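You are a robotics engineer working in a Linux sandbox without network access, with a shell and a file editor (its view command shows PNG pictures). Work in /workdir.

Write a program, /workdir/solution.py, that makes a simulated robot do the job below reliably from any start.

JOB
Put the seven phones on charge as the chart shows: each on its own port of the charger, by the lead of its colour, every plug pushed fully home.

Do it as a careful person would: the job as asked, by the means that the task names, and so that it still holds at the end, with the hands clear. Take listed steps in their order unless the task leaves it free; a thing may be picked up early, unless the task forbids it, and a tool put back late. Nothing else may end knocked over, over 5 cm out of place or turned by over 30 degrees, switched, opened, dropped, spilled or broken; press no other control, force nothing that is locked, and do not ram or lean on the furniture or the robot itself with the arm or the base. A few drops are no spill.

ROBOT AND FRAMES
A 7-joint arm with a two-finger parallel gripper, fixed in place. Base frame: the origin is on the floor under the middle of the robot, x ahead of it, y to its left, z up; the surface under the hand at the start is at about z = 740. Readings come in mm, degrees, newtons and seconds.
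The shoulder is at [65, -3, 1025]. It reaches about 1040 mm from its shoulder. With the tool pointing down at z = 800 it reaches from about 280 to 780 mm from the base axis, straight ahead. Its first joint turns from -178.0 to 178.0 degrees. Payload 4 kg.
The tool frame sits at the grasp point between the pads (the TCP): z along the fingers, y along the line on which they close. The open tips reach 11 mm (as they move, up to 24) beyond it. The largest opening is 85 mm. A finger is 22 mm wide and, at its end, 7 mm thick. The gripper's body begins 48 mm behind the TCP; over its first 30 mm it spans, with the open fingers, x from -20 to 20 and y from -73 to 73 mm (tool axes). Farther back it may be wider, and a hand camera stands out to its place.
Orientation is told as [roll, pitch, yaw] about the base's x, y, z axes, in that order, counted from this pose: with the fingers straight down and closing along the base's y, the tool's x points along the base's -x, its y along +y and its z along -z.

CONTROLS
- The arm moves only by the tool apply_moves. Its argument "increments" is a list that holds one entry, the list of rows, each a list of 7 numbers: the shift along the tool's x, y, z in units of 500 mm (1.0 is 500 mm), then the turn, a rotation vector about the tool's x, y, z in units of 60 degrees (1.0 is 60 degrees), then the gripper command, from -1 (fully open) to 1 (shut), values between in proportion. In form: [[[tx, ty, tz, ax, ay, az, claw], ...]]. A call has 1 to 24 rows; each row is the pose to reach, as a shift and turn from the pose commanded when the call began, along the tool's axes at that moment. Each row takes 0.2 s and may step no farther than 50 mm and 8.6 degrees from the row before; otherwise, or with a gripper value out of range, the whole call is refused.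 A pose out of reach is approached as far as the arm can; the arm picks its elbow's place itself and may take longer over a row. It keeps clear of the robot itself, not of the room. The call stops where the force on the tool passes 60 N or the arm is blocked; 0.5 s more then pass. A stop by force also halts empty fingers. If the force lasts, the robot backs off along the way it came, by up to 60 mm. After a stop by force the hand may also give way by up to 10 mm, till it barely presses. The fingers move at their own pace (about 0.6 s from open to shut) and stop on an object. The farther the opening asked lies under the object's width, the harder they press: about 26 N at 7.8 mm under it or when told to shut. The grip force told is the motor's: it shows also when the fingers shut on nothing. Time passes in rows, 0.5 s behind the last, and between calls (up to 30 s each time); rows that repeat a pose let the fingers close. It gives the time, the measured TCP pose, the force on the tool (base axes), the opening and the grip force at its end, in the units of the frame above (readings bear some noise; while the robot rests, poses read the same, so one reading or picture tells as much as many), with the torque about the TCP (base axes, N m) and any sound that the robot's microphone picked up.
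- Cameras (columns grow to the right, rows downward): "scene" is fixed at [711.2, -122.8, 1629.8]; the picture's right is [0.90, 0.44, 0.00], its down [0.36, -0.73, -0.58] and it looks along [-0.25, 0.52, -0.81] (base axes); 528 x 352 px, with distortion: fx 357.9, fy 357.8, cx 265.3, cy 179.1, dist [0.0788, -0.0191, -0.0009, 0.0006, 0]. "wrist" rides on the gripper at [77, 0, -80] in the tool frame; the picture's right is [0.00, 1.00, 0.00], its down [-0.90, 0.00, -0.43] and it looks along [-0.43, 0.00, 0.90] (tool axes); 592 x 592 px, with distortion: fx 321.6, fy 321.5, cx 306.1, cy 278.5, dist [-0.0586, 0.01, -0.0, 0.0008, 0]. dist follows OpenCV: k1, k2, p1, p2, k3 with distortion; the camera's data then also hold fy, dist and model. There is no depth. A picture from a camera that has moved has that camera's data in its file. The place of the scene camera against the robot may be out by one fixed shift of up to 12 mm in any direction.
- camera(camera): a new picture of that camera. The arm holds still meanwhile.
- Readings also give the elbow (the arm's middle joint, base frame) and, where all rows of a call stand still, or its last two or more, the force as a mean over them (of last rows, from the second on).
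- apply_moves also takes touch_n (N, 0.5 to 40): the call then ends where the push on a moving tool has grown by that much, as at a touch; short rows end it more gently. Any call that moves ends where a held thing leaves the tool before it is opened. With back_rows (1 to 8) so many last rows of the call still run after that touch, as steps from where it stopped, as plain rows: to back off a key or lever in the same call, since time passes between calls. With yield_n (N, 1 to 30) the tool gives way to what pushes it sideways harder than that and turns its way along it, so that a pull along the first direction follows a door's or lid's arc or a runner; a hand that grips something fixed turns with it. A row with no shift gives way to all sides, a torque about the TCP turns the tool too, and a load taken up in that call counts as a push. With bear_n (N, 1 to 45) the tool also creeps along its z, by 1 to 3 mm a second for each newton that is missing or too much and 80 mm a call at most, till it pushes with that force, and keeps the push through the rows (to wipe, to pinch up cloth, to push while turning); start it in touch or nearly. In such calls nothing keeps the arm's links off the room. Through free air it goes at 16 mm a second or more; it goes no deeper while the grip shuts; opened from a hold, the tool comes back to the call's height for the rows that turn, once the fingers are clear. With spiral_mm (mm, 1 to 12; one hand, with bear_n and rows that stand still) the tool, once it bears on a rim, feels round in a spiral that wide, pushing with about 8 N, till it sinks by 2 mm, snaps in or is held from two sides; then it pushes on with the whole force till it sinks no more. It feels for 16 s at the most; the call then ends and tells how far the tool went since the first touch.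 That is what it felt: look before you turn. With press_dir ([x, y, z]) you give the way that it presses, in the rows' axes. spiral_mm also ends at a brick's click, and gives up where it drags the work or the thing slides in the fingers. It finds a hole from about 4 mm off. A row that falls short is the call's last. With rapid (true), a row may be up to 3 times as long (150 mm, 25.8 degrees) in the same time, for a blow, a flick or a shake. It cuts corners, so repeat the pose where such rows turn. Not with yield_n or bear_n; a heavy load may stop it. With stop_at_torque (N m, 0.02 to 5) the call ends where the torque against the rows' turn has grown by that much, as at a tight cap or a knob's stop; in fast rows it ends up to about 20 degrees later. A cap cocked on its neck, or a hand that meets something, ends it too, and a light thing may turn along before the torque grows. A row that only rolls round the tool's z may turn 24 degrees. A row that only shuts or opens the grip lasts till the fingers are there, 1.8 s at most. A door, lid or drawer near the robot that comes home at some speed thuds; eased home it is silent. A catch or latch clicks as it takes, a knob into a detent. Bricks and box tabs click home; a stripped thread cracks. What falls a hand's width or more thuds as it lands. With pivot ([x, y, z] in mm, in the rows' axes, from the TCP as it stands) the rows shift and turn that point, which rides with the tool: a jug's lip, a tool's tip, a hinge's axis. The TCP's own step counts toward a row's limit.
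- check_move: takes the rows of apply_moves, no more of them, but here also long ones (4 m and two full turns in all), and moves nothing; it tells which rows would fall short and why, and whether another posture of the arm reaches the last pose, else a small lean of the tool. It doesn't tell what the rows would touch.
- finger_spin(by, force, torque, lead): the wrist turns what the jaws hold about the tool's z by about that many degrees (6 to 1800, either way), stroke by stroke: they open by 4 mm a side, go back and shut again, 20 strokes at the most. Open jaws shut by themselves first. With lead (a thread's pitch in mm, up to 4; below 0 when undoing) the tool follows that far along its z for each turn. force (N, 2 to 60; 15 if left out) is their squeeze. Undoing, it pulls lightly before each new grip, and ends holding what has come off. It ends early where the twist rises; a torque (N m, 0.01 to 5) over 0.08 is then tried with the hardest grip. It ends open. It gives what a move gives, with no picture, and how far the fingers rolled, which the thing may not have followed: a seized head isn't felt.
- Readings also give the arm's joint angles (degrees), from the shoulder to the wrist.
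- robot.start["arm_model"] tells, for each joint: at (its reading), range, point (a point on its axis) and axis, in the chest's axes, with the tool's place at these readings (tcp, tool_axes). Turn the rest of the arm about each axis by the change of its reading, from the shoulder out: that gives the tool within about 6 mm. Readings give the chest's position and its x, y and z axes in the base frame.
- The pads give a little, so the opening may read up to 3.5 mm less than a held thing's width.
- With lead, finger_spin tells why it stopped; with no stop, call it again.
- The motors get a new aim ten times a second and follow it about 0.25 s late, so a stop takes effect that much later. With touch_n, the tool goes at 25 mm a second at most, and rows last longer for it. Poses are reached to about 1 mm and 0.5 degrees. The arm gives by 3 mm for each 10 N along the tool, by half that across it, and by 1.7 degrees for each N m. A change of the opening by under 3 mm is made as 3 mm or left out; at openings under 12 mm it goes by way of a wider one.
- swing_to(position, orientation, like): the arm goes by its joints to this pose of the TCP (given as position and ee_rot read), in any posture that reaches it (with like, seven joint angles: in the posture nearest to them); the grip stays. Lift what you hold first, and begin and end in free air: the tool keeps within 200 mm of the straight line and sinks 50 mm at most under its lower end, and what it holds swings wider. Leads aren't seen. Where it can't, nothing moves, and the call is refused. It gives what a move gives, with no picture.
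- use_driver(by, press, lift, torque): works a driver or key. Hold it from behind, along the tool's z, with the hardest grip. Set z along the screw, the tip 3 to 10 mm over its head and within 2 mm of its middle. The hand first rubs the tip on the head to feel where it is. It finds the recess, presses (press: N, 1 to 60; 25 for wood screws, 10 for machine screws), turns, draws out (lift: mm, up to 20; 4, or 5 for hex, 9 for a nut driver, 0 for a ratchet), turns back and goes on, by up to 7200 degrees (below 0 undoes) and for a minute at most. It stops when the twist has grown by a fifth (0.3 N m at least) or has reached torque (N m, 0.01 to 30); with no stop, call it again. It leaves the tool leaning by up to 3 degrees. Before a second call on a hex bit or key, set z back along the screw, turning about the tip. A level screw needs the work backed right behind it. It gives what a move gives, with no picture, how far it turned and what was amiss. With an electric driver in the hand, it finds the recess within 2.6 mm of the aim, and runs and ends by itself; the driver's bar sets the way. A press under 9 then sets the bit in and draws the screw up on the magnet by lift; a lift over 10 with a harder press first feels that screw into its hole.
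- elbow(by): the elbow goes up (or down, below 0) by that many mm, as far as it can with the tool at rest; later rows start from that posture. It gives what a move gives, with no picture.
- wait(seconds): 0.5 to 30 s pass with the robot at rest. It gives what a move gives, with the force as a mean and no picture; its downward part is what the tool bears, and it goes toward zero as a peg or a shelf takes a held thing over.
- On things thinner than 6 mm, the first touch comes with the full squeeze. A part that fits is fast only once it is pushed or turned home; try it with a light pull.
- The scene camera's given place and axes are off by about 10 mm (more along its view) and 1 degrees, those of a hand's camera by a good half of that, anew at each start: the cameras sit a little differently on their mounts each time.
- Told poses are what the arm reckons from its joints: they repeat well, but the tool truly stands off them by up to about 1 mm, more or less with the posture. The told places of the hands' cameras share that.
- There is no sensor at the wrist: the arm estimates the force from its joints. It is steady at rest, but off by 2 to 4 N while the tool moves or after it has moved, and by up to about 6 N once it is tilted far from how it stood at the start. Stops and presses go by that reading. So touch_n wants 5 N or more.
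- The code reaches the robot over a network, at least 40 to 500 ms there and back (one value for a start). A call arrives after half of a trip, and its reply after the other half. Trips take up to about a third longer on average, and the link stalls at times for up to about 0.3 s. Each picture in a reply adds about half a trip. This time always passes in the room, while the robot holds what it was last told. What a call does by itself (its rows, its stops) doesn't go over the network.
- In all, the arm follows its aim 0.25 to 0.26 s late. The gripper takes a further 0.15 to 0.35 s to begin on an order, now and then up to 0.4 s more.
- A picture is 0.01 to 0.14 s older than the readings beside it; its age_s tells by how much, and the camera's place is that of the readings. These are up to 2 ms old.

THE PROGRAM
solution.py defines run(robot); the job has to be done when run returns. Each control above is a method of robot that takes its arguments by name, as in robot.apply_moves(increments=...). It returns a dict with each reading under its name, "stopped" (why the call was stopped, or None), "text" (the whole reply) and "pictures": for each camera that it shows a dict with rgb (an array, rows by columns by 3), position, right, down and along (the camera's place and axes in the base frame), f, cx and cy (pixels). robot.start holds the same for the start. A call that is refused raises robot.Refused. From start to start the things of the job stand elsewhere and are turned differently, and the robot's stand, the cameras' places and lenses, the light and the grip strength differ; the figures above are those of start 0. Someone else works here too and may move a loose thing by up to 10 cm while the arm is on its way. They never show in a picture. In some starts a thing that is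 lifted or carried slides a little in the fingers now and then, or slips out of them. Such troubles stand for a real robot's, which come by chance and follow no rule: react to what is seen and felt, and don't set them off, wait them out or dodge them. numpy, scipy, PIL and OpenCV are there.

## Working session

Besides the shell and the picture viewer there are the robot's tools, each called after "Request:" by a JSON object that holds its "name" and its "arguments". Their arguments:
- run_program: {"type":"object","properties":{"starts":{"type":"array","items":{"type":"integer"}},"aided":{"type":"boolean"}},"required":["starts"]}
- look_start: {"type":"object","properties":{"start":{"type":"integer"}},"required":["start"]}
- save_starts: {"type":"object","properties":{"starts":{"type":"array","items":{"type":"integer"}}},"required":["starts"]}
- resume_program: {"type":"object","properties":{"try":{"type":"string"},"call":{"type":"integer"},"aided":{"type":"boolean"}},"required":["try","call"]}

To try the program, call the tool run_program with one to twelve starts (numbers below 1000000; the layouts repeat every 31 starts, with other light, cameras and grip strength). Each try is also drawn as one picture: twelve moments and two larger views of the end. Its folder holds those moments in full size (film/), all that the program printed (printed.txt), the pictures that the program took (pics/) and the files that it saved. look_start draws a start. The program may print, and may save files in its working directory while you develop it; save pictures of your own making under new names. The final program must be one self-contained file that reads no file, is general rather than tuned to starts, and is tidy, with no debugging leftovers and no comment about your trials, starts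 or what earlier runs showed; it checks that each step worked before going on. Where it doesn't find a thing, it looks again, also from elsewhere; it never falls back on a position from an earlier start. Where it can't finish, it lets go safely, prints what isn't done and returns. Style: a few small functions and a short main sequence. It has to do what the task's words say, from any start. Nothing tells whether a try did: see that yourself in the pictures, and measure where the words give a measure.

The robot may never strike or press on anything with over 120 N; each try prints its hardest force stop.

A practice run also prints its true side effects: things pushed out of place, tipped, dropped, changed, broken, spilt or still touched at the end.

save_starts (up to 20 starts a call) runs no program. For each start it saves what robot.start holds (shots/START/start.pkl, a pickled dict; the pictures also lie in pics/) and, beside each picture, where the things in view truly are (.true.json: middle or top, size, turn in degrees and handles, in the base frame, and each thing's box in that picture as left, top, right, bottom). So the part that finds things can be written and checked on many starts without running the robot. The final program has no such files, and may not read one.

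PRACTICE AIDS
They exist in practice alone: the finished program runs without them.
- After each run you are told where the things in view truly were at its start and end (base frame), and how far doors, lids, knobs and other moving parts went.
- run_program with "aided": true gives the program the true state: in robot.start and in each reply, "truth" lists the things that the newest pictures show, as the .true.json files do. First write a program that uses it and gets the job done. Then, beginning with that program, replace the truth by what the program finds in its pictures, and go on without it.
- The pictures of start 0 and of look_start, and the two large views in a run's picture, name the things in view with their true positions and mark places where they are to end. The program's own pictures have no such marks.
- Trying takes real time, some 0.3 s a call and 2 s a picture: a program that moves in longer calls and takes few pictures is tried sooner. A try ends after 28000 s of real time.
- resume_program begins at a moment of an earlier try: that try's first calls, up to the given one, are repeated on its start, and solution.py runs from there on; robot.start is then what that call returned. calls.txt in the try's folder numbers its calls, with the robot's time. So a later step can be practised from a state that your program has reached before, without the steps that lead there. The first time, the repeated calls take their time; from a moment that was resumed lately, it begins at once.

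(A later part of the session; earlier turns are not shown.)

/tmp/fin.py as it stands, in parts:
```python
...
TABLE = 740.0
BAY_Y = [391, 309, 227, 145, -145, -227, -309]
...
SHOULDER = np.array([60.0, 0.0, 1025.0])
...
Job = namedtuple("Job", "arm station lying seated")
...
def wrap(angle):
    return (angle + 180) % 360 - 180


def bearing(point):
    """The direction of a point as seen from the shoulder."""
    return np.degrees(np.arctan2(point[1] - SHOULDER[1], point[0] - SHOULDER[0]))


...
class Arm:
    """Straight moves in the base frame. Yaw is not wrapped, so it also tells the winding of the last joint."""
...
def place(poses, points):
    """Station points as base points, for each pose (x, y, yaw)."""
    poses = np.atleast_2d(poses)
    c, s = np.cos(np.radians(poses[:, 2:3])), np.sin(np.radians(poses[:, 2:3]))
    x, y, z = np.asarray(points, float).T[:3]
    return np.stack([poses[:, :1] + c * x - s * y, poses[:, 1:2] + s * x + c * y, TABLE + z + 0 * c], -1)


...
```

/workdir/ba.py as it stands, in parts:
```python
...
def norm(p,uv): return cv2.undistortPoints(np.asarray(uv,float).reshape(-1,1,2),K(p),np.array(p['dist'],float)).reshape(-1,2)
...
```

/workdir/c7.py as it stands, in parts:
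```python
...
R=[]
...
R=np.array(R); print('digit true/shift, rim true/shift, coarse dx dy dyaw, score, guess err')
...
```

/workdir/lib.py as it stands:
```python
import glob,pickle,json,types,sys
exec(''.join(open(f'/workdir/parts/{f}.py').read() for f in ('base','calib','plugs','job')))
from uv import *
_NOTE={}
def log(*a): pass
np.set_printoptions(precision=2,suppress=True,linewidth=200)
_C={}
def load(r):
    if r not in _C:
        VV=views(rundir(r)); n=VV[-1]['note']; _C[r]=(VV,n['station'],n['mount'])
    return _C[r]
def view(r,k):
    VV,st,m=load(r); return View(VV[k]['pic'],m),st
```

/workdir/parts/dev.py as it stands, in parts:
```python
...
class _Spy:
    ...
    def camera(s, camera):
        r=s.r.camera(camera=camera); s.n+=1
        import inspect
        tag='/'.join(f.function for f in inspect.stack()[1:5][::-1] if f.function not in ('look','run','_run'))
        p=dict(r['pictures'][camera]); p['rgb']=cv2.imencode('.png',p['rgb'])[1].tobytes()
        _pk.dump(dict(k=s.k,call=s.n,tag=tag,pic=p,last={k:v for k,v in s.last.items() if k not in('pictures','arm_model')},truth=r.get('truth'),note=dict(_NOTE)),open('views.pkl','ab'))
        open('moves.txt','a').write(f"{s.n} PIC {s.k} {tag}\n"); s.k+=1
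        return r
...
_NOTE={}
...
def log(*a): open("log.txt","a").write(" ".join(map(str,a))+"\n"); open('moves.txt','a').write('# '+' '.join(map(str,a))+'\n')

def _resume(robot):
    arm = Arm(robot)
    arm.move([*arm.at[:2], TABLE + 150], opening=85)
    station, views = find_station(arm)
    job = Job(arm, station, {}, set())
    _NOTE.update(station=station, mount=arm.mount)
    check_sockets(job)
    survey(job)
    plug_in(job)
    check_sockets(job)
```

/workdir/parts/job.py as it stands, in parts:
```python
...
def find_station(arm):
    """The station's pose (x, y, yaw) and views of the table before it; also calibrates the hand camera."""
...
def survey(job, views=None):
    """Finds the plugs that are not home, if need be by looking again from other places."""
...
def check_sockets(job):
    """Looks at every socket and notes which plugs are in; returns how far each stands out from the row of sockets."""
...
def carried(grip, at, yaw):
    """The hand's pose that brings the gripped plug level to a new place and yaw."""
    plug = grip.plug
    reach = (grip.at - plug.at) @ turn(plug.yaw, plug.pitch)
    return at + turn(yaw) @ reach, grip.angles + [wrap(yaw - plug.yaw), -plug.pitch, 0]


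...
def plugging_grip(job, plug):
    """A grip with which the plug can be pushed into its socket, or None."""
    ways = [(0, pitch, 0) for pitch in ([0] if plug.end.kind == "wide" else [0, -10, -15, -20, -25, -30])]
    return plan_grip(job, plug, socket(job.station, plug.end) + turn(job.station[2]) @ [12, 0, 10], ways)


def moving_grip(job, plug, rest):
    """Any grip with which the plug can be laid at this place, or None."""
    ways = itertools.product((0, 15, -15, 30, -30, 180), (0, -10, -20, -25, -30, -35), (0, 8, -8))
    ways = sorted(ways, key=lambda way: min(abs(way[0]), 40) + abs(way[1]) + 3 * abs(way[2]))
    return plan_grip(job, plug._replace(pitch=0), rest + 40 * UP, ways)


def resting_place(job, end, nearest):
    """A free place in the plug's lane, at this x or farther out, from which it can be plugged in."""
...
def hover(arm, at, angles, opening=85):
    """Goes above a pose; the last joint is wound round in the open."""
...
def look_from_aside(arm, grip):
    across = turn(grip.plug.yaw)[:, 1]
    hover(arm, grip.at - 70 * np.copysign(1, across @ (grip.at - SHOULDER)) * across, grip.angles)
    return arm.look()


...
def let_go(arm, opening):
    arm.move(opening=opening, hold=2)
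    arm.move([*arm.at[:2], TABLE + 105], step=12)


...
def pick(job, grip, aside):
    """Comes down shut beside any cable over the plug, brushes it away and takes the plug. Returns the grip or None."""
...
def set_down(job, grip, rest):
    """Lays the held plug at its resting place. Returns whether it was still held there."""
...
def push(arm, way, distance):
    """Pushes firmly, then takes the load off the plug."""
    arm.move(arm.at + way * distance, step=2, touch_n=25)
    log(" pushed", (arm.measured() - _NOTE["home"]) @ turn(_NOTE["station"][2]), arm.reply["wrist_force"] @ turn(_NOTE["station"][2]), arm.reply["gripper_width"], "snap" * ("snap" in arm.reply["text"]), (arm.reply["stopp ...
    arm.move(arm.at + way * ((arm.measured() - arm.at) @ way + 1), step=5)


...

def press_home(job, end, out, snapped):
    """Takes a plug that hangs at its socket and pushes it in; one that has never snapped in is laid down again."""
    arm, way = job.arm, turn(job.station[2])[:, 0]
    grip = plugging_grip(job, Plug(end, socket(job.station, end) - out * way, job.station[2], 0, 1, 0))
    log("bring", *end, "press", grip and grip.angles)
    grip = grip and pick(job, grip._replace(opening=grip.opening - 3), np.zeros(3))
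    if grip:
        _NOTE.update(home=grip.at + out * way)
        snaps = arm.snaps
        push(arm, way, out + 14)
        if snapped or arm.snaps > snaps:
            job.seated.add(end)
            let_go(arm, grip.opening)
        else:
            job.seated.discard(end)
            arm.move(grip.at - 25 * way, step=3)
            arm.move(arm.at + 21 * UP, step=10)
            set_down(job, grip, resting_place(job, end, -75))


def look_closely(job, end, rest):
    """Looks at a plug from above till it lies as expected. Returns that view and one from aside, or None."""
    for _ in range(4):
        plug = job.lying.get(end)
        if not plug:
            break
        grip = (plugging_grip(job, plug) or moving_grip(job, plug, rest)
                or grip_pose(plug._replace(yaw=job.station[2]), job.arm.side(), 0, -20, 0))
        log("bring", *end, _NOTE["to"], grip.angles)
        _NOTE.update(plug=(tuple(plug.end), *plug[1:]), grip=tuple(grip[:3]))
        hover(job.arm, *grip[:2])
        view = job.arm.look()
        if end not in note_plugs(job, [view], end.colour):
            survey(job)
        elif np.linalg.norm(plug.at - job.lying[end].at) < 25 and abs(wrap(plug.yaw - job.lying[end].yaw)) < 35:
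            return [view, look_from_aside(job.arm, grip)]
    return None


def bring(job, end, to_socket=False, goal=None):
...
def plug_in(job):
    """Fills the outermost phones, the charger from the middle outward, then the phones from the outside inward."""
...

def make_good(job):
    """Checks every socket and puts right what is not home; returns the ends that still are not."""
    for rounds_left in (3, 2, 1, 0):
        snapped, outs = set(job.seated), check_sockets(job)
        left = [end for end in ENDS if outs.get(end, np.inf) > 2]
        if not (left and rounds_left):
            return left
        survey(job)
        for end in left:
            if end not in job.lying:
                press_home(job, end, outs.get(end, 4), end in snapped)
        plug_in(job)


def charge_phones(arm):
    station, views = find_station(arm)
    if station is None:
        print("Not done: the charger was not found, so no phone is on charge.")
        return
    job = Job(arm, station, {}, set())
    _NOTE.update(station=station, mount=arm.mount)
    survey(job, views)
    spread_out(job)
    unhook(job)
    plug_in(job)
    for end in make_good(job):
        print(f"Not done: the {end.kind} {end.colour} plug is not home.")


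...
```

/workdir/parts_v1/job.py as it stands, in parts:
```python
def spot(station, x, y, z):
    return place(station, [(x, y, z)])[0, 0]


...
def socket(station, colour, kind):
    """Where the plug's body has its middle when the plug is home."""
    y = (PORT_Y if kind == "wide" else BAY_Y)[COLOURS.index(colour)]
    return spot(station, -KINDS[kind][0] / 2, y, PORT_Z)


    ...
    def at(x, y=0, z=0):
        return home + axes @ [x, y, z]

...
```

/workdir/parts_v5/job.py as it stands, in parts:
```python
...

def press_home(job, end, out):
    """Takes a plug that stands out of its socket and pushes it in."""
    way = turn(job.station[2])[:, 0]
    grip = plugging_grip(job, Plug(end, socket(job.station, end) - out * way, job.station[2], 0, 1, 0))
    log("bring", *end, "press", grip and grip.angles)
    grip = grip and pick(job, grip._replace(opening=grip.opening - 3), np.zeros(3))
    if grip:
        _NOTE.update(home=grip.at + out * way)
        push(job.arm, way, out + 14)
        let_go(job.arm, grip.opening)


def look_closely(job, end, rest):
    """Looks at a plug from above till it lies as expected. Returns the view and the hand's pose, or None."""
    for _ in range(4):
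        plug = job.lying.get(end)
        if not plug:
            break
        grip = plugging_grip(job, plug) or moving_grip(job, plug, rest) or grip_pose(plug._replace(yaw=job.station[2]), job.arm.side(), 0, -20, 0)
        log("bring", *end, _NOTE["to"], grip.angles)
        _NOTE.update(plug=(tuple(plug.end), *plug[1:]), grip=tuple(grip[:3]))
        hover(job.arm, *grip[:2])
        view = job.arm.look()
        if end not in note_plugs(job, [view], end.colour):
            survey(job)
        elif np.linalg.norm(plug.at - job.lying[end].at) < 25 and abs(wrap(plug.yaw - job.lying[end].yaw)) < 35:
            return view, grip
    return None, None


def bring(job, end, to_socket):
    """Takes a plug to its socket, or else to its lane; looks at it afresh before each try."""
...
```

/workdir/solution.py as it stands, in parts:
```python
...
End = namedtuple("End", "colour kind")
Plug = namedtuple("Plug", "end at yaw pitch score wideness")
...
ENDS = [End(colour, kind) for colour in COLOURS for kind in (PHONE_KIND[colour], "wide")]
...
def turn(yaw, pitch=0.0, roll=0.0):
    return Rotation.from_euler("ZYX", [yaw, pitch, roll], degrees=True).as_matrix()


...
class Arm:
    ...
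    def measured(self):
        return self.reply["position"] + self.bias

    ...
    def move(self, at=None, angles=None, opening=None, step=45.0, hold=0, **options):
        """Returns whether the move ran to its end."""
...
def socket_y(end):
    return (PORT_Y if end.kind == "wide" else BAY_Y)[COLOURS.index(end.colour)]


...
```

View /workdir/v/a.png

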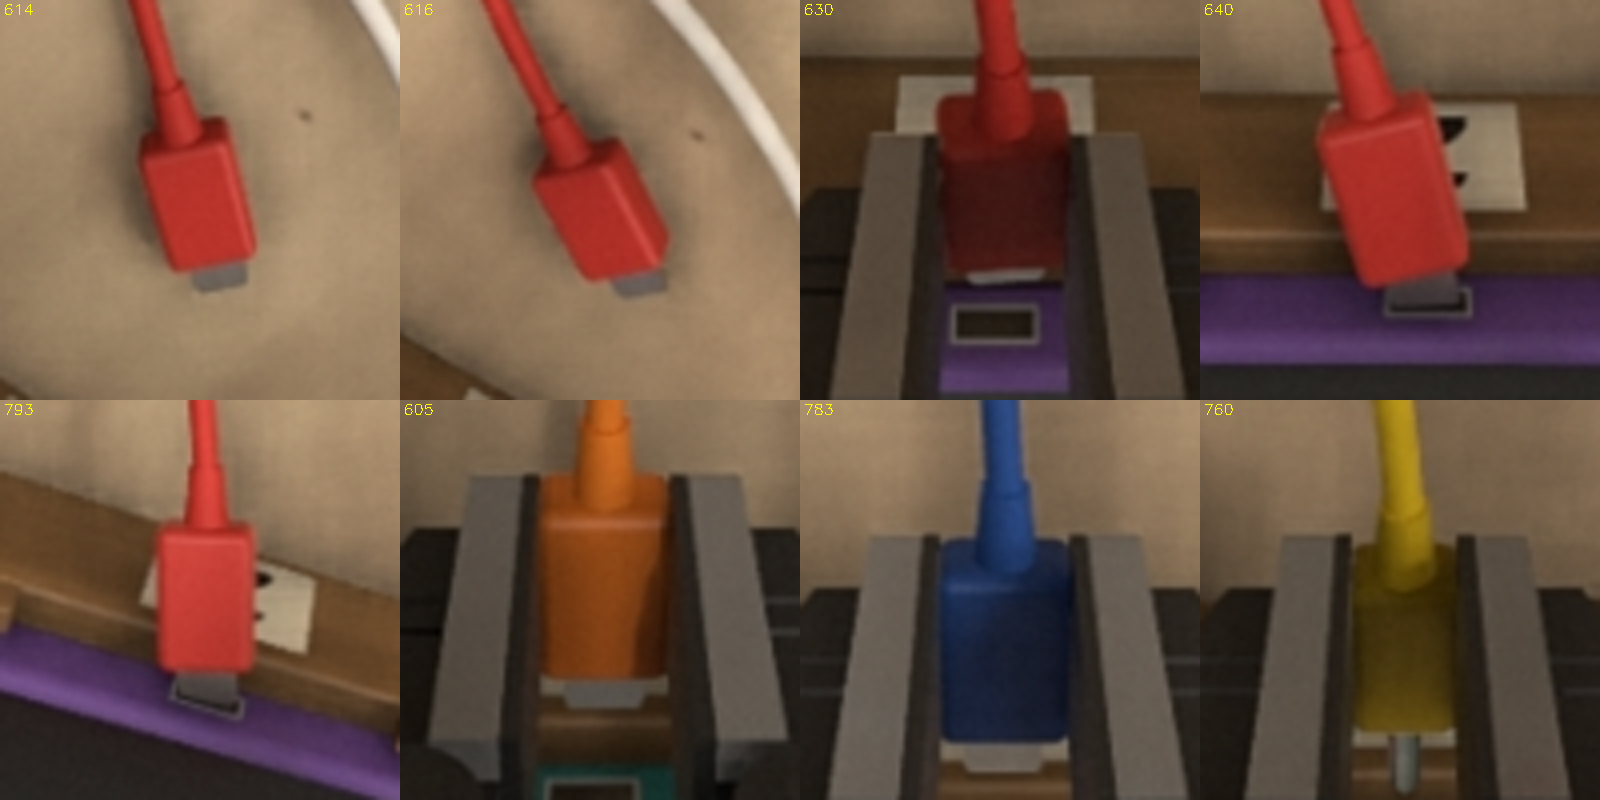

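```bash
cd /workdir && cat > fc.py <<'EOF'
import sys,glob,cv2,json,numpy as np
# final check pictures of each try: charger row and the right-hand rack
rows=[]
for d in sorted(glob.glob(f'runs/{sys.argv[1]}_*')):
    fs=sorted(glob.glob(d+'/pics/*_wrist.png'),key=lambda f:int(f.split('/')[-1].split('_')[0]))
    a=cv2.imread(fs[-1]); b=cv2.imread(fs[-2]); c=cv2.imread(fs[-3])
    a=cv2.rotate(a[20:560,230:380],cv2.ROTATE_90_CLOCKWISE)
    b=b[175:325,170:470]; 
    im=np.hstack([a,b]); im=(255*(im/255.)**0.7).astype(np.uint8); cv2.putText(im,d[-3:],(3,14),0,0.55,(0,255,255),2); rows.append(im)
if len(rows)%2: rows.append(rows[0]*0)
cv2.imwrite('v/a.png',np.vstack([np.hstack(rows[k:k+2]) for k in range(0,len(rows),2)]))
EOF
python fc.py 025; grep -l "press_home\|PRESS" runs/*/moves.txt | head -20; grep -n "log(\|_NOTE" parts/job.py | cut -c1-170
```

```text
48:            log("coarse", guess, station, score)
60:        log("station", station, score, arm.mount, support)
80:    log(" seen", colour, [(p.end.kind, local(job.station, p.at)[:2], round(wrap(p.yaw - job.station[2])), round(float(p.score), 2), round(float(p.wideness), 2)) for p 
120:        log(" socket", *end, round(float(score), 2), out)
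260:    log(" way", np.array(best, float), round(float(cables[38, 44]), 3), round(float(cables[38 + best[1], 44 + best[0]]), 3))
281:            log(" lower", along, arm.measured() - grip.at - shift)
286:    log(" down", arm.measured() - grip.at, arm.reply["wrist_force"])
301:        log(" shut", arm.measured() - grip.at, arm.reply["gripper_width"], arm.reply["grip_force"])
315:    log(" set down", held, arm.measured() - at)
329:            log(" draw back", round(length), np.array([x, y]), grip.angles)
347:    log(" pushed", (arm.measured() - _NOTE["home"]) @ turn(_NOTE["station"][2]), arm.reply["wrist_force"] @ turn(_NOTE["station"][2]), arm.reply["gripper_width"], "sn
359:    _NOTE.update(grip=tuple(grip[:3]), plug=(tuple(grip.plug.end), *grip.plug[1:]), home=home)
365:        log(" lined", (arm.measured() - home) @ axes - [0, y, z - 0.5])
367:        log(" felt", entered, (arm.measured() - home) @ axes + [tip, 0, 0], arm.reply["wrist_force"] @ axes)
385:    log("bring", *end, "press", grip and grip.angles)
388:        _NOTE.update(home=grip.at + out * way)
409:        log("bring", *end, _NOTE["to"], grip.angles)
410:        _NOTE.update(plug=(tuple(plug.end), *plug[1:]), grip=tuple(grip[:3]))
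423:    _NOTE["to"] = to_socket
488:            log("hooked", order)
530:    _NOTE.update(station=station, mount=arm.mount)
```

View /workdir/v/a.png

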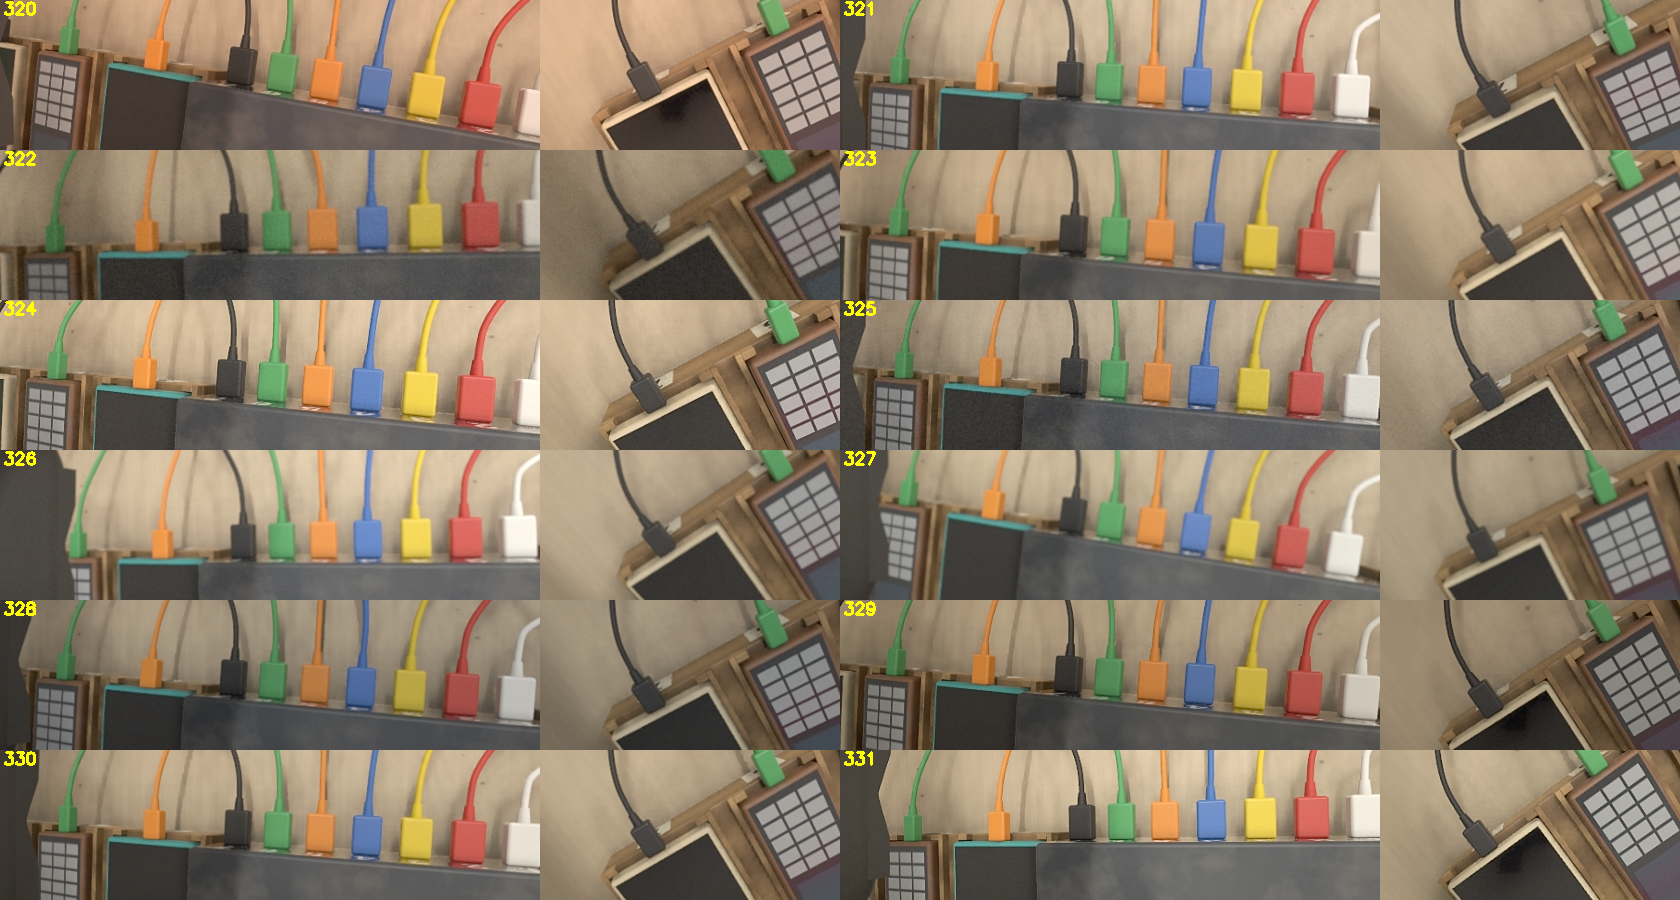

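```bash
cd /workdir && cp -r parts parts_v8 && cp solution.py final_v8.py && python - <<'EOF'
s=open('parts/job.py').read()
a=s.index('def press_home('); b=s.index('def look_closely(')
s=s[:a]+'''def press_home(job, end, out):
    """Takes a plug that has snapped in but stands out so far, and pushes it in again."""
    way = turn(job.station[2])[:, 0]
    grip = plugging_grip(job, Plug(end, socket(job.station, end) - out * way, job.station[2], 0, 1, 0))
    log("bring", *end, "press", grip and grip.angles)
    grip = grip and pick(job, grip._replace(opening=grip.opening - 3), np.zeros(3))
    if grip:
        _NOTE.update(home=grip.at + out * way)
        push(job.arm, way, out + 14)
        let_go(job.arm, grip.opening)
        job.seated.add(end)


def pull_off(job, end):
    """Takes a plug that hangs loose at its socket by its cable and lays it on the table."""
    arm, (height, opening) = job.arm, (27, 24) if end.kind == "wide" else (12, 40)
    cable = Plug(End(end.colour, "cable"), spot(job.station, -38, socket_y(end), height), job.station[2], 0, 1, 0)
    rest = spot(job.station, -100, socket_y(end), 8)
    grip = moving_grip(job, cable, rest)
    log("bring", *end, "pull", grip and grip.angles)
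    if grip:
        hover(arm, grip.at, grip.angles, opening)
        arm.move(grip.at, step=4, touch_n=8)
        arm.move(opening=0, hold=3)
        log(" shut", arm.measured() - grip.at, arm.reply["gripper_width"], arm.reply["grip_force"])
        if arm.move(arm.at - 30 * turn(job.station[2])[:, 0], step=3, touch_n=15):
            arm.move(*carried(grip, rest, job.station[2]), step=5, touch_n=12)
        let_go(arm, opening)


'''+s[b:]
a=s.index('def make_good('); b=s.index('def charge_phones(')
s=s[:a]+'''def make_good(job):
    """Puts right every plug that has not both snapped in and been seen home; returns the ends that still are not."""
    for rounds_left in (3, 2, 1, 0):
        snapped, outs = set(job.seated), check_sockets(job)
        job.seated.intersection_update(snapped)
        left = [end for end in ENDS if end not in job.seated or outs[end] > 2]
        if not (left and rounds_left):
            return left
        for end in left:
            if end not in snapped and (end in outs or end not in job.lying):
                pull_off(job, end)
        survey(job)
        for end in left:
            if end in snapped and end not in job.lying:
                press_home(job, end, outs.get(end, 4))
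        plug_in(job)


'''+s[b:]
old='''            return [view, look_from_aside(job.arm, grip)]
    return None
'''
assert old in s
s=s.replace(old,'''            return [view, look_from_aside(job.arm, grip)]
    job.lying.pop(end, None)
    return None
''')
open('parts/job.py','w').write(s)
EOF
sed -n '/^def look_closely/,/^def bring/p' parts/job.py; cat build.sh; grep -h "press" runs/*/log.txt | head; grep -l " press " runs/*/log.txt
```

```text
def look_closely(job, end, rest):
    """Looks at a plug from above till it lies as expected. Returns that view and one from aside, or None."""
    for _ in range(4):
        plug = job.lying.get(end)
        if not plug:
            break
        grip = (plugging_grip(job, plug) or moving_grip(job, plug, rest)
                or grip_pose(plug._replace(yaw=job.station[2]), job.arm.side(), 0, -20, 0))
        log("bring", *end, _NOTE["to"], grip.angles)
        _NOTE.update(plug=(tuple(plug.end), *plug[1:]), grip=tuple(grip[:3]))
        hover(job.arm, *grip[:2])
        view = job.arm.look()
        if end not in note_plugs(job, [view], end.colour):
            survey(job)
        elif np.linalg.norm(plug.at - job.lying[end].at) < 25 and abs(wrap(plug.yaw - job.lying[end].yaw)) < 35:
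            return [view, look_from_aside(job.arm, grip)]
    job.lying.pop(end, None)
    return None


def bring(job, end, to_socket=False, goal=None):
cat parts/base.py parts/calib.py parts/plugs.py parts/job.py parts/dev.py > solution.py && python -c "import solution"
bring green round press [-315.1    0.     0. ]
bring green round press [-315.    0.    0.]
bring green round press [-315.    0.    0.]
bring red wide press [44.9  0.   0. ]
bring white small press [ 44.75 -20.     0.  ]
bring red small press [ 44.75 -10.     0.  ]
runs/015_start43/log.txt
runs/015_start44/log.txt
runs/018_start23/log.txt
runs/023_start110/log.txt
```

```bash
cd /workdir && cp parts_v8/job.py parts/job.py && python - <<'EOF'
s=open('parts/job.py').read()
def rep(old,new):
    global s
    assert s.count(old)==1,old
    s=s.replace(old,new)
rep('''def press_home(job, end, out, snapped):
''','''def pull_off(job, end):
    """Drags a plug that hangs loose at its socket onto the table, by its cable."""
    height, opening = (27, 24) if end.kind == "wide" else (12, 40)
    cable = Plug(End(end.colour, "cable"), spot(job.station, -38, socket_y(end), height), job.station[2], 0, 1, 0)
    rest = spot(job.station, -105, socket_y(end), 8)
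    grip = moving_grip(job, cable, rest)
    log("bring", *end, "pull", grip and grip.angles)
    grip = grip and pick(job, grip._replace(opening=opening), np.zeros(3))
    if grip:
        job.arm.move(*carried(grip, rest, job.station[2]), step=2, touch_n=10)
        let_go(job.arm, opening)
    job.seated.discard(end)


def press_home(job, end, out, snapped):
''')
rep('''            set_down(job, grip, resting_place(job, end, -75))
''','''            set_down(job, grip, resting_place(job, end, -75))
    elif not snapped:
        pull_off(job, end)
''')
rep('''            return [view, look_from_aside(job.arm, grip)]
    return None
''','''            return [view, look_from_aside(job.arm, grip)]
    job.lying.pop(end, None)
    return None
''')
a=s.index('def make_good('); b=s.index('def charge_phones(')
s=s[:a]+'''def make_good(job):
    """Puts right every plug that has not both snapped in and been seen home; returns the ends that still have not."""
    for rounds_left in (3, 2, 1, 0):
        snapped, outs = set(job.seated), check_sockets(job)
        left = [end for end in ENDS if end not in snapped or outs.get(end, np.inf) > 2]
        log("left", left)
        if not (left and rounds_left):
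            return left
        for end in left:
            if end in outs or end not in job.lying:
                press_home(job, end, outs.get(end, 4), end in snapped)
        survey(job)
        plug_in(job)


'''+s[b:]
open('parts/job.py','w').write(s)
d=open('parts/dev.py').read()
a=d.index('def _resume')
d=d[:a]+'''def _resume(robot):
    arm = Arm(robot)
    arm.move([*arm.at[:2], TABLE + 150], opening=85)
    station, views = find_station(arm)
    job = Job(arm, station, {}, set(ENDS) - {End("red", "small")})
    _NOTE.update(station=station, mount=arm.mount)
    print(make_good(job))
'''
open('parts/dev.py','w').write(d)
EOF
sh build.sh; sed -n '/^def press_home/,/^def look_closely/p' parts/job.py
```

```text
def press_home(job, end, out, snapped):
    """Takes a plug that hangs at its socket and pushes it in; one that has never snapped in is laid down again."""
    arm, way = job.arm, turn(job.station[2])[:, 0]
    grip = plugging_grip(job, Plug(end, socket(job.station, end) - out * way, job.station[2], 0, 1, 0))
    log("bring", *end, "press", grip and grip.angles)
    grip = grip and pick(job, grip._replace(opening=grip.opening - 3), np.zeros(3))
    if grip:
        _NOTE.update(home=grip.at + out * way)
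        snaps = arm.snaps
        push(arm, way, out + 14)
        if snapped or arm.snaps > snaps:
            job.seated.add(end)
            let_go(arm, grip.opening)
        else:
            job.seated.discard(end)
            arm.move(grip.at - 25 * way, step=3)
            arm.move(arm.at + 21 * UP, step=10)
            set_down(job, grip, resting_place(job, end, -75))
    elif not snapped:
        pull_off(job, end)


def look_closely(job, end, rest):
```

Request:
{"name": "resume_program", "arguments": {"try": "025_start321", "call": 741, "aided": false}}

```text
start 321: the program crashed; ended at 1392 s after 1 calls; force stops 0; side effects: none; picture: runs/026_start321/film.png
truly, at the start (base frame, mm): white phone lead middle [62.0, 533.0, 742.0]; wide white plug middle [149.0, 596.0, 745.0], turned -41.0 degrees; small white plug middle [116.0, 626.0, 744.0], turned -42.0 degrees; red phone lead middle [135.0, 574.0, 742.0]; wide red plug middle [212.0, 649.0, 744.0], turned -34.0 degrees; small red plug middle [175.0, 674.0, 744.0], turned -34.0 degrees; yellow phone lead middle [176.0, 478.0, 742.0]; wide yellow plug middle [272.0, 526.0, 744.0], turned -51.0 degrees; round yellow plug middle [247.0, 563.0, 744.0], turned -51.0 degrees; blue phone lead middle [288.0, 482.0, 742.0]; wide blue plug middle [389.0, 509.0, 744.0], turned -69.0 degrees; small blue plug middle [373.0, 551.0, 744.0], turned -70.0 degrees; orange phone lead middle [313.0, 326.0, 743.0]; wide orange plug middle [385.0, 396.0, 744.0], turned -48.0 degrees; small orange plug middle [272.0, 420.0, 748.0], turned 29.0 degrees; green phone lead middle [422.0, 312.0, 742.0]
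truly, at the end (base frame, mm): white phone lead middle [241.0, 633.0, 765.0]; wide white plug middle [398.0, 569.0, 777.0], turned -45.0 degrees; small white plug middle [179.0, 789.0, 777.0], turned -45.0 degrees; red phone lead middle [271.0, 571.0, 755.0]; wide red plug middle [417.0, 550.0, 777.0], turned -45.0 degrees; small red plug middle [237.0, 725.0, 772.0], turned -29.0 degrees; yellow phone lead middle [298.0, 535.0, 758.0]; wide yellow plug middle [436.0, 531.0, 777.0], turned -45.0 degrees; round yellow plug middle [297.0, 675.0, 777.0], turned -45.0 degrees; blue phone lead middle [340.0, 486.0, 758.0]; wide blue plug middle [455.0, 512.0, 777.0], turned -45.0 degrees; small blue plug middle [353.0, 615.0, 777.0], turned -45.0 degrees; orange phone lead middle [440.0, 382.0, 758.0]; wide orange plug middle [474.0, 493.0, 777.0], turned -45.0 degrees; small orange plug middle [558.0, 410.0, 777.0], turned -45.0 degrees; green phone lead middle [486.0, 342.0, 758.0]
Traceback (most recent call last):
  File "solution.py", line 1118, in run
    try: (_run if robot.start['t']<1 else _resume)(_Spy(robot))
         ~~~~~~~~~~~~~~~~~~~~~~~~~~~~~~~~~~~~~~~~~^^^^^^^^^^^^^
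  File "solution.py", line 1125, in _resume
    station, views = find_station(arm)
                     ~~~~~~~~~~~~^^^^^
  File "solution.py", line 563, in find_station
    for station in station_guesses(arm):
                   ~~~~~~~~~~~~~~~^^^^^
  File "solution.py", line 556, in station_guesses
    yield spot_station(View(arm.robot.start["pictures"]["scene"]), anywhere)[0]
                            ~~~~~~~~~~~~~~~~~~~~~~~~~~~^^^^^^^^^
KeyError: 'scene'
```

```bash
cd /workdir && python - <<'EOF'
d=open('parts/dev.py').read()
d=d.replace('''def _resume(robot):
''','''def _resume(robot):
    for c in ("scene", "wrist"):
        robot.start.setdefault("pictures", {}).setdefault(c, robot.r.camera(camera=c)["pictures"][c])
''')
open('parts/dev.py','w').write(d)
EOF
sh build.sh
```

```text
(no output)
```

Request:
{"name": "resume_program", "arguments": {"try": "025_start321", "call": 741, "aided": false}}

```text
start 321: the program crashed; ended at 1541 s after 95 calls; force stops 4, the hardest at 84 N; side effects: none; picture: runs/027_start321/film.png
truly, at the start (base frame, mm): white phone lead middle [62.0, 533.0, 742.0]; wide white plug middle [149.0, 596.0, 745.0], turned -41.0 degrees; small white plug middle [116.0, 626.0, 744.0], turned -42.0 degrees; red phone lead middle [135.0, 574.0, 742.0]; wide red plug middle [212.0, 649.0, 744.0], turned -34.0 degrees; small red plug middle [175.0, 674.0, 744.0], turned -34.0 degrees; yellow phone lead middle [176.0, 478.0, 742.0]; wide yellow plug middle [272.0, 526.0, 744.0], turned -51.0 degrees; round yellow plug middle [247.0, 563.0, 744.0], turned -51.0 degrees; blue phone lead middle [288.0, 482.0, 742.0]; wide blue plug middle [389.0, 509.0, 744.0], turned -69.0 degrees; small blue plug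 middle [373.0, 551.0, 744.0], turned -70.0 degrees; orange phone lead middle [313.0, 326.0, 743.0]; wide orange plug middle [385.0, 396.0, 744.0], turned -48.0 degrees; small orange plug middle [272.0, 420.0, 748.0], turned 29.0 degrees; green phone lead middle [422.0, 312.0, 742.0]
truly, at the end (base frame, mm): white phone lead middle [241.0, 633.0, 765.0]; wide white plug middle [398.0, 569.0, 777.0], turned -45.0 degrees; small white plug middle [179.0, 789.0, 777.0], turned -45.0 degrees; red phone lead middle [271.0, 571.0, 755.0]; wide red plug middle [417.0, 550.0, 777.0], turned -45.0 degrees; small red plug middle [237.0, 725.0, 772.0], turned -29.0 degrees; yellow phone lead middle [298.0, 535.0, 758.0]; wide yellow plug middle [436.0, 531.0, 777.0], turned -45.0 degrees; round yellow plug middle [297.0, 675.0, 777.0], turned -45.0 degrees; blue phone lead middle [340.0, 486.0, 758.0]; wide blue plug middle [455.0, 512.0, 777.0], turned -45.0 degrees; small blue plug middle [353.0, 615.0, 777.0], turned -45.0 degrees; orange phone lead middle [440.0, 382.0, 758.0]; wide orange plug middle [474.0, 493.0, 777.0], turned -45.0 degrees; small orange plug middle [558.0, 410.0, 777.0], turned -45.0 degrees; green phone lead middle [486.0, 342.0, 758.0]
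Traceback (most recent call last):
  File "solution.py", line 1118, in run
    try: (_run if robot.start['t']<1 else _resume)(_Spy(robot))
         ~~~~~~~~~~~~~~~~~~~~~~~~~~~~~~~~~~~~~~~~~^^^^^^^^^^^^^
  File "solution.py", line 1130, in _resume
    print(make_good(job))
          ~~~~~~~~~^^^^^
  File "solution.py", line 1051, in make_good
    snapped, outs = set(job.seated), check_sockets(job)
                                     ~~~~~~~~~~~~~^^^^^
  File "solution.py", line 636, in check_sockets
    views = {y: look_down(arm, spot(station, 5, y, PORT_Z), 200) for y in (350, 186, -186, -300)}
                               ~~~~^^^^^^^^^^^^^^^^^^^^^^^
  File "solution.py", line 180, in spot
    return place(station, [(x, y, z)])[0, 0]
           ~~~~~~~~~~~~~~~~~~~~~~~~~~~^^^^^^
IndexError: index 0 is out of bounds for axis 1 with size 0
```

```bash
cd /workdir && cat runs/027_start321/log.txt; grep -n -i "stop" runs/027_start321/moves.txt | cut -c1-330; head -12 runs/027_start321/moves.txt | cut -c1-260
```

```text
coarse [429.  482.   39.5] [456.  512.   42.5] 0.8529560158792576
station [462.8  519.2   44.75] 0.02354979564768931 [ 3.4  -0.33 -1.17 -0.2   0.51 -0.12] 364
coarse [477.  500.   44.5] [467.  517.   44.5] 0.8400168607347137
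station [462.8  519.3   44.75] 0.022182729579274363 [ 3.42 -0.31 -1.27 -0.2   0.48 -0.09] 362
coarse [ 878.  -524.    24.5] [1023. -696.   31.] 0.6953927909137285
coarse [1023. -696.   31.] [1077.  -735.    34.5] 0.6863147103428311
coarse [1077.  -735.    34.5] [1089.  -751.    34.5] 0.6795457397530813
station [1088.6  -802.6    60.05] 0.018058766962891184 [ 3.45 -0.49 -1.31 -0.25  0.95 -0.53] 30
coarse [609.  860.  114.5] [662.  913.  114.5] 0.6386625271191723
coarse [662.  913.  114.5] [662.  910.  114.5] 0.6430756938836089
station [655.4 755.4 105.4] 0.01435258415152527 [ 3.36 -0.32 -1.15 -0.3   0.44 -0.08] 1207
coarse [ 532.  -321.     7.5] [ 420.  -292.    17.5] 0.5158810440806807
coarse [ 420.  -292.    17.5] [ 399.  -260.    24.5] 0.5802729247555276
63:56 t1481.3 n7 [681.0, -318.8, 974.3] [2.5, -17.8, -38.8] F[-6.2, 4.3, -1.8] T[-0.23, 0.13, -0.1] w85.1 g0.1 J[-50.5, 68.0, -91.6, 54.6, 83.3, 89.3, 136.3] ['stops so far: 1, the hardest at 77 N', 'stopped in row 7: the force on the tool passed its limit at 77 N (the readings are from after the stop); the commanded pose is now
65:58 t1483.3 n7 [689.7, -311.2, 967.5] [7.2, -19.0, -39.1] F[-5.3, 3.0, 2.7] T[-0.34, 0.02, 0.01] w86.0 g0.0 J[-53.0, 68.6, -91.6, 57.9, 80.9, 84.0, 135.4] ['stops so far: 2, the hardest at 77 N', 'stopped in row 3: the force on the tool passed its limit at 60 N (the readings are from after the stop); the commanded pose is now 
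67:60 t1485.3 n13 [697.0, -306.5, 969.8] [9.6, -20.9, -40.1] F[-3.4, 5.0, 0.7] T[0.54, -3.19, -1.11] w85.7 g0.3 J[-54.4, 67.6, -89.7, 60.5, 78.9, 79.4, 133.7] ['stops so far: 3, the hardest at 84 N', 'stopped in row 3: the force on the tool passed its limit at 84 N (the readings are from after the stop); the commanded pose is no
69:62 t1487.2 n18 [701.8, -306.8, 969.1] [11.5, -22.8, -43.1] F[1.6, 2.4, -1.3] T[-0.28, 0.16, 0.09] w85.1 g0.0 J[-55.5, 67.4, -89.3, 63.4, 80.0, 76.3, 129.3] ['stops so far: 4, the hardest at 84 N', 'stopped in row 3: the force on the tool passed its limit at 67 N (the readings are from after the stop); the commanded pose is no
72:64 t1496.5 n22 [88.6, 423.8, 1123.0] [2.8, 2.5, 68.6] F[-0.1, 0.0, 0.6] T[-0.08, 0.01, -0.2] w85.1 g0.0 J[42.5, 35.8, -82.5, 71.4, 32.4, 100.3, 132.3] ['stops so far: 4, the hardest at 84 N'] {}
73:65 t1498.0 n3 [34.1, 490.3, 1137.3] [2.0, 4.3, 78.9] F[1.8, 3.4, 1.4] T[-0.85, 0.42, -0.15] w85.1 g0.2 J[64.9, 42.9, -75.3, 50.6, 39.7, 111.5, 140.0] ['stops so far: 4, the hardest at 84 N'] {}
75:67 t1501.6 n15 [219.4, 560.7, 1108.2] [1.3, 2.5, 85.3] F[0.6, 2.4, 0.6] T[-0.63, 0.12, 0.04] w85.1 g0.0 J[62.0, 53.3, -69.9, 25.9, 54.3, 117.1, 175.8] ['out of reach, approached as far as the arm can: row 5 (row 5: joint 6, 7 at its end (1 is at the shoulder); short by 23.0 mm and 1.0 degrees)', 'stops so far: 4, the hardest 
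78:69 t1503.5 n12 [222.5, 561.3, 1106.9] [1.2, 2.4, 85.3] F[0.4, 1.6, 0.4] T[-0.42, 0.13, -0.14] w85.1 g0.1 J[61.7, 54.1, -73.5, 25.7, 57.8, 117.7, 175.6] ['out of reach, approached as far as the arm can: row 1 (row 1: joint 6, 7 at its end (1 is at the shoulder); short by 41.0 mm and 1.0 degrees)', 'stops so far: 4, the hardest
81:71 t1505.5 n13 [237.9, 570.8, 1097.2] [1.4, 1.3, 83.9] F[-0.2, 2.3, 0.5] T[-0.54, -0.12, 0.06] w85.1 g0.0 J[60.7, 56.4, -79.5, 24.7, 64.1, 117.3, 175.2] ['out of reach, approached as far as the arm can: row 1 (row 1: joint 6, 7 at its end (1 is at the shoulder); short by 22.0 mm and 1.0 degrees)', 'stops so far: 4, the hardes
83:73 t1507.4 n14 [246.0, 576.8, 1091.1] [1.3, 0.8, 83.9] F[1.8, 0.5, 0.5] T[-0.27, 0.25, -0.08] w85.1 g0.0 J[60.7, 58.1, -85.1, 23.7, 70.2, 117.7, 175.7] ['out of reach, approached as far as the arm can: row 1 (row 1: joint 6, 7 at its end (1 is at the shoulder); short by 33.0 mm and 1.0 degrees)', 'stops so far: 4, the hardest
85:75 t1509.1 n15 [249.5, 578.5, 1089.1] [1.2, 0.3, 83.9] F[1.3, 1.4, 0.9] T[-0.53, 0.14, -0.15] w85.1 g0.0 J[60.0, 58.5, -86.7, 24.5, 71.6, 117.3, 175.5] ['out of reach, approached as far as the arm can: row 1 (row 1: joint 6, 7 at its end (1 is at the shoulder); short by 38.0 mm and 2.0 degrees)', 'stops so far: 4, the hardest
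87:77 t1511.0 n14 [256.4, 582.6, 1083.2] [1.1, -0.4, 83.9] F[1.2, 1.6, 0.2] T[-0.39, 0.29, -0.14] w85.1 g0.1 J[59.4, 60.2, -92.9, 25.1, 77.6, 117.5, 175.3] ['out of reach, approached as far as the arm can: row 1 (row 1: joint 6, 7 at its end (1 is at the shoulder); short by 34.0 mm and 1.0 degrees)', 'stops so far: 4, the hardes
89:79 t1513.5 n5 [290.6, 585.2, 947.8] [0.2, 0.0, 55.6] F[-0.7, 0.4, 0.4] T[-0.25, 0.09, 0.05] w85.1 g0.0 J[47.9, 68.8, -87.8, 47.5, 72.5, 102.4, 138.7] ['stops so far: 4, the hardest at 84 N'] {}
91:81 t1516.2 n6 [461.3, 649.1, 914.6] [0.1, -19.7, 44.4] F[0.6, 0.7, 1.0] T[-0.34, 0.03, -0.14] w85.1 g0.2 J[43.3, 72.9, -82.8, 41.0, 86.0, 83.0, 140.1] ['stops so far: 4, the hardest at 84 N'] {}
93:83 t1519.4 n6 [620.3, 724.3, 864.6] [0.4, -38.4, 38.0] F[1.7, 1.4, 1.2] T[-0.36, 0.35, -0.05] w85.1 g0.0 J[55.6, 84.3, -76.1, 2.0, 89.5, 59.1, 157.3] ['out of reach, approached as far as the arm can: row 5 (row 5: joint 4 at its end (1 is at the shoulder); short by 19.0 mm and 2.0 degrees)', 'stops so far: 4, the hardest at 8
95:85 t1521.6 n7 [621.9, 724.8, 864.4] [0.2, -38.7, 38.2] F[1.3, 1.6, 0.8] T[-0.36, 0.19, -0.06] w85.1 g0.0 J[55.7, 84.4, -75.9, 1.8, 89.5, 58.7, 157.5] ['out of reach, approached as far as the arm can: row 1 (row 1: joint 4 at its end (1 is at the shoulder); short by 43.0 mm and 1.0 degrees)', 'stops so far: 4, the hardest at 8
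98:87 t1532.0 n22 [452.1, -215.2, 1073.5] [0.4, -0.2, -45.3] F[0.1, 2.1, 0.6] T[-0.62, 0.24, -0.16] w85.1 g0.1 J[-69.9, 48.2, -95.6, 77.3, 49.4, 102.1, 120.5] ['stops so far: 4, the hardest at 84 N'] {}
99:88 t1533.9 n4 [429.3, -342.6, 1102.0] [0.0, 5.2, -57.2] F[0.3, 1.7, 0.8] T[-0.46, 0.09, 0.01] w85.1 g0.1 J[-70.0, 47.1, -77.6, 52.8, 44.7, 110.5, 137.3] ['stops so far: 4, the hardest at 84 N'] {}
101:90 t1538.1 n8 [389.4, -282.3, 1046.5] [-0.2, -0.1, -7.4] F[0.3, -0.1, 1.3] T[-0.15, 0.11, -0.17] w85.1 g0.1 J[-84.1, 48.6, -95.2, 83.9, 49.2, 97.9, 167.9] ['stops so far: 4, the hardest at 84 N'] {}
104:92 t1540.6 n4 [273.3, -278.5, 1046.6] [0.1, -0.2, 2.3] F[0.2, 1.2, 1.0] T[-0.47, -0.02, -0.14] w85.1 g0.0 J[-103.3, 53.1, -112.6, 98.0, 49.1, 102.5, 175.3] ['stops so far: 4, the hardest at 84 N'] {}
1 t1392.5 n1 [494.3, 467.6, 890.1] [-0.2, 10.2, -42.1] F[0.2, 1.1, 0.1] T[-0.22, 0.14, -0.28] w85.1 g0.0 J[25.7, 61.6, -50.4, 50.0, 33.0, 80.7, 77.1] [] {}
2 t1396.8 n10 [286.8, 440.5, 1046.9] [0.1, -0.5, 24.7] F[0.1, 2.3, 0.0] T[-0.47, 0.22, -0.1] w85.1 g0.0 J[29.8, 40.5, -68.1, 71.5, 37.4, 90.4, 113.3] [] {}
3 PIC 0 _resume/find_station/look_at
# coarse [429.  482.   39.5] [456.  512.   42.5] 0.8529560158792576
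4 t1399.9 n7 [357.1, 534.0, 890.8] [10.3, -10.1, -17.4] F[-0.4, 1.3, 1.2] T[-0.33, -0.08, -0.11] w85.1 g0.0 J[41.3, 49.4, -47.0, 77.5, 51.1, 62.7, 66.0] [] {}
5 PIC 1 _resume/find_station/look_at
6 t1402.6 n6 [427.7, 505.1, 852.5] [0.3, -25.2, 12.3] F[-0.2, 1.1, 0.2] T[-0.31, -0.06, -0.13] w85.1 g0.0 J[40.2, 51.2, -42.4, 84.7, 67.6, 57.5, 84.7] [] {}
7 PIC 2 _resume/find_station/look_at
8 t1405.4 n6 [450.2, 474.5, 879.1] [14.8, -10.2, 37.6] F[-0.1, 0.9, 1.8] T[-0.45, 0.14, -0.26] w85.1 g0.0 J[12.5, 62.6, -71.7, 78.1, 55.3, 62.2, 136.7] [] {}
9 PIC 3 _resume/find_station/look_at
10 t1407.9 n5 [436.7, 497.4, 870.4] [-9.9, -15.2, 27.3] F[0.0, 1.1, 0.5] T[-0.34, -0.06, -0.02] w85.1 g0.0 J[37.3, 57.5, -53.1, 70.9, 63.6, 75.2, 111.0] [] {}
11 PIC 4 _resume/find_station/look_at
```

View /workdir/runs/027_start321/film.png

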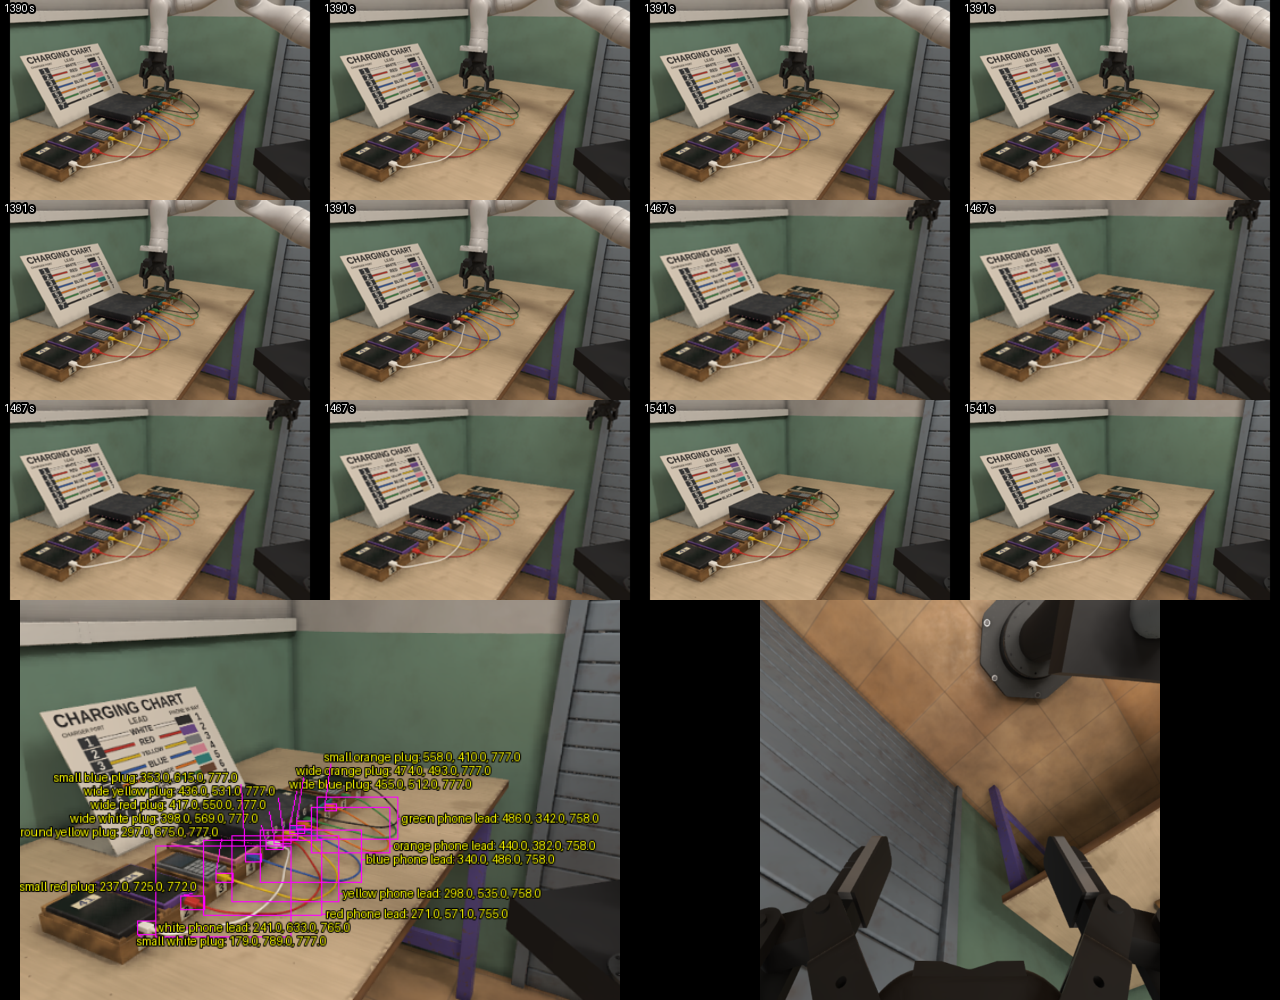

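```bash
cd /workdir && python - <<'EOF'
import glob,re,numpy as np
from lib import *
S=[];R=[];n2=[]
for f in sorted(glob.glob('runs/02[0-4]_*/log.txt')+glob.glob('runs/01[5-9]_*/log.txt')):
    L=open(f).read().split('\n')
    c=[l for l in L if l.startswith('coarse')]; s=[l for l in L if l.startswith('station')]
    if not c: continue
    if len(c)>1 or len(s)>1: n2.append((f[5:17],len(c),len(s)))
    S.append(float(c[-1].split()[-1]))
    st=np.array(re.search(r'\[(.*?)\]',s[-1]).group(1).split(),float)
    e=place(st,[(0,BAY_Y[0],0),(0,0,0),(0,BAY_Y[-1],0)])[0]
    R.append([*np.linalg.norm((e-SHOULDER)[:,:2],axis=1),wrap(st[2]-bearing(e[1])),float(s[-1].split(']')[1].split()[0])])
print(len(S),np.sort(S)[:8],np.median(S)); R=np.array(R); print(R.min(0),R.max(0)); print(n2)
EOF
ls shots | tr '\n' ' '
```

```text
78 [0.75 0.76 0.78 0.81 0.81 0.81 0.82 0.82] 0.8530129367136319
[666.43 541.38 577.5  -13.71   0.27] [835.97 665.17 728.49   1.75   0.76]
[('015_start33/', 2, 1), ('015_start41/', 2, 1), ('015_start43/', 2, 1), ('016_start41/', 2, 1), ('016_start43/', 2, 1), ('017_start41/', 2, 1), ('017_start43/', 2, 1), ('018_start17/', 2, 1), ('018_start23/', 2, 1), ('018_start26/', 2, 1), ('021_start26/', 2, 1), ('021_start38/', 2, 1), ('021_start56/', 2, 1), ('022_start78/', 2, 1), ('023_start105', 2, 1), ('023_start107', 2, 1), ('023_start123', 2, 1), ('024_start213', 2, 1)]
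0 1 10 100 101 102 103 104 105 106 107 108 109 11 110 111 112 113 114 115 116 117 118 119 12 13 14 15 16 17 18 19 2 20 21 22 23 24 25 26 27 28 29 3 30 31 32 4 5 57 6 7 8 9 
```

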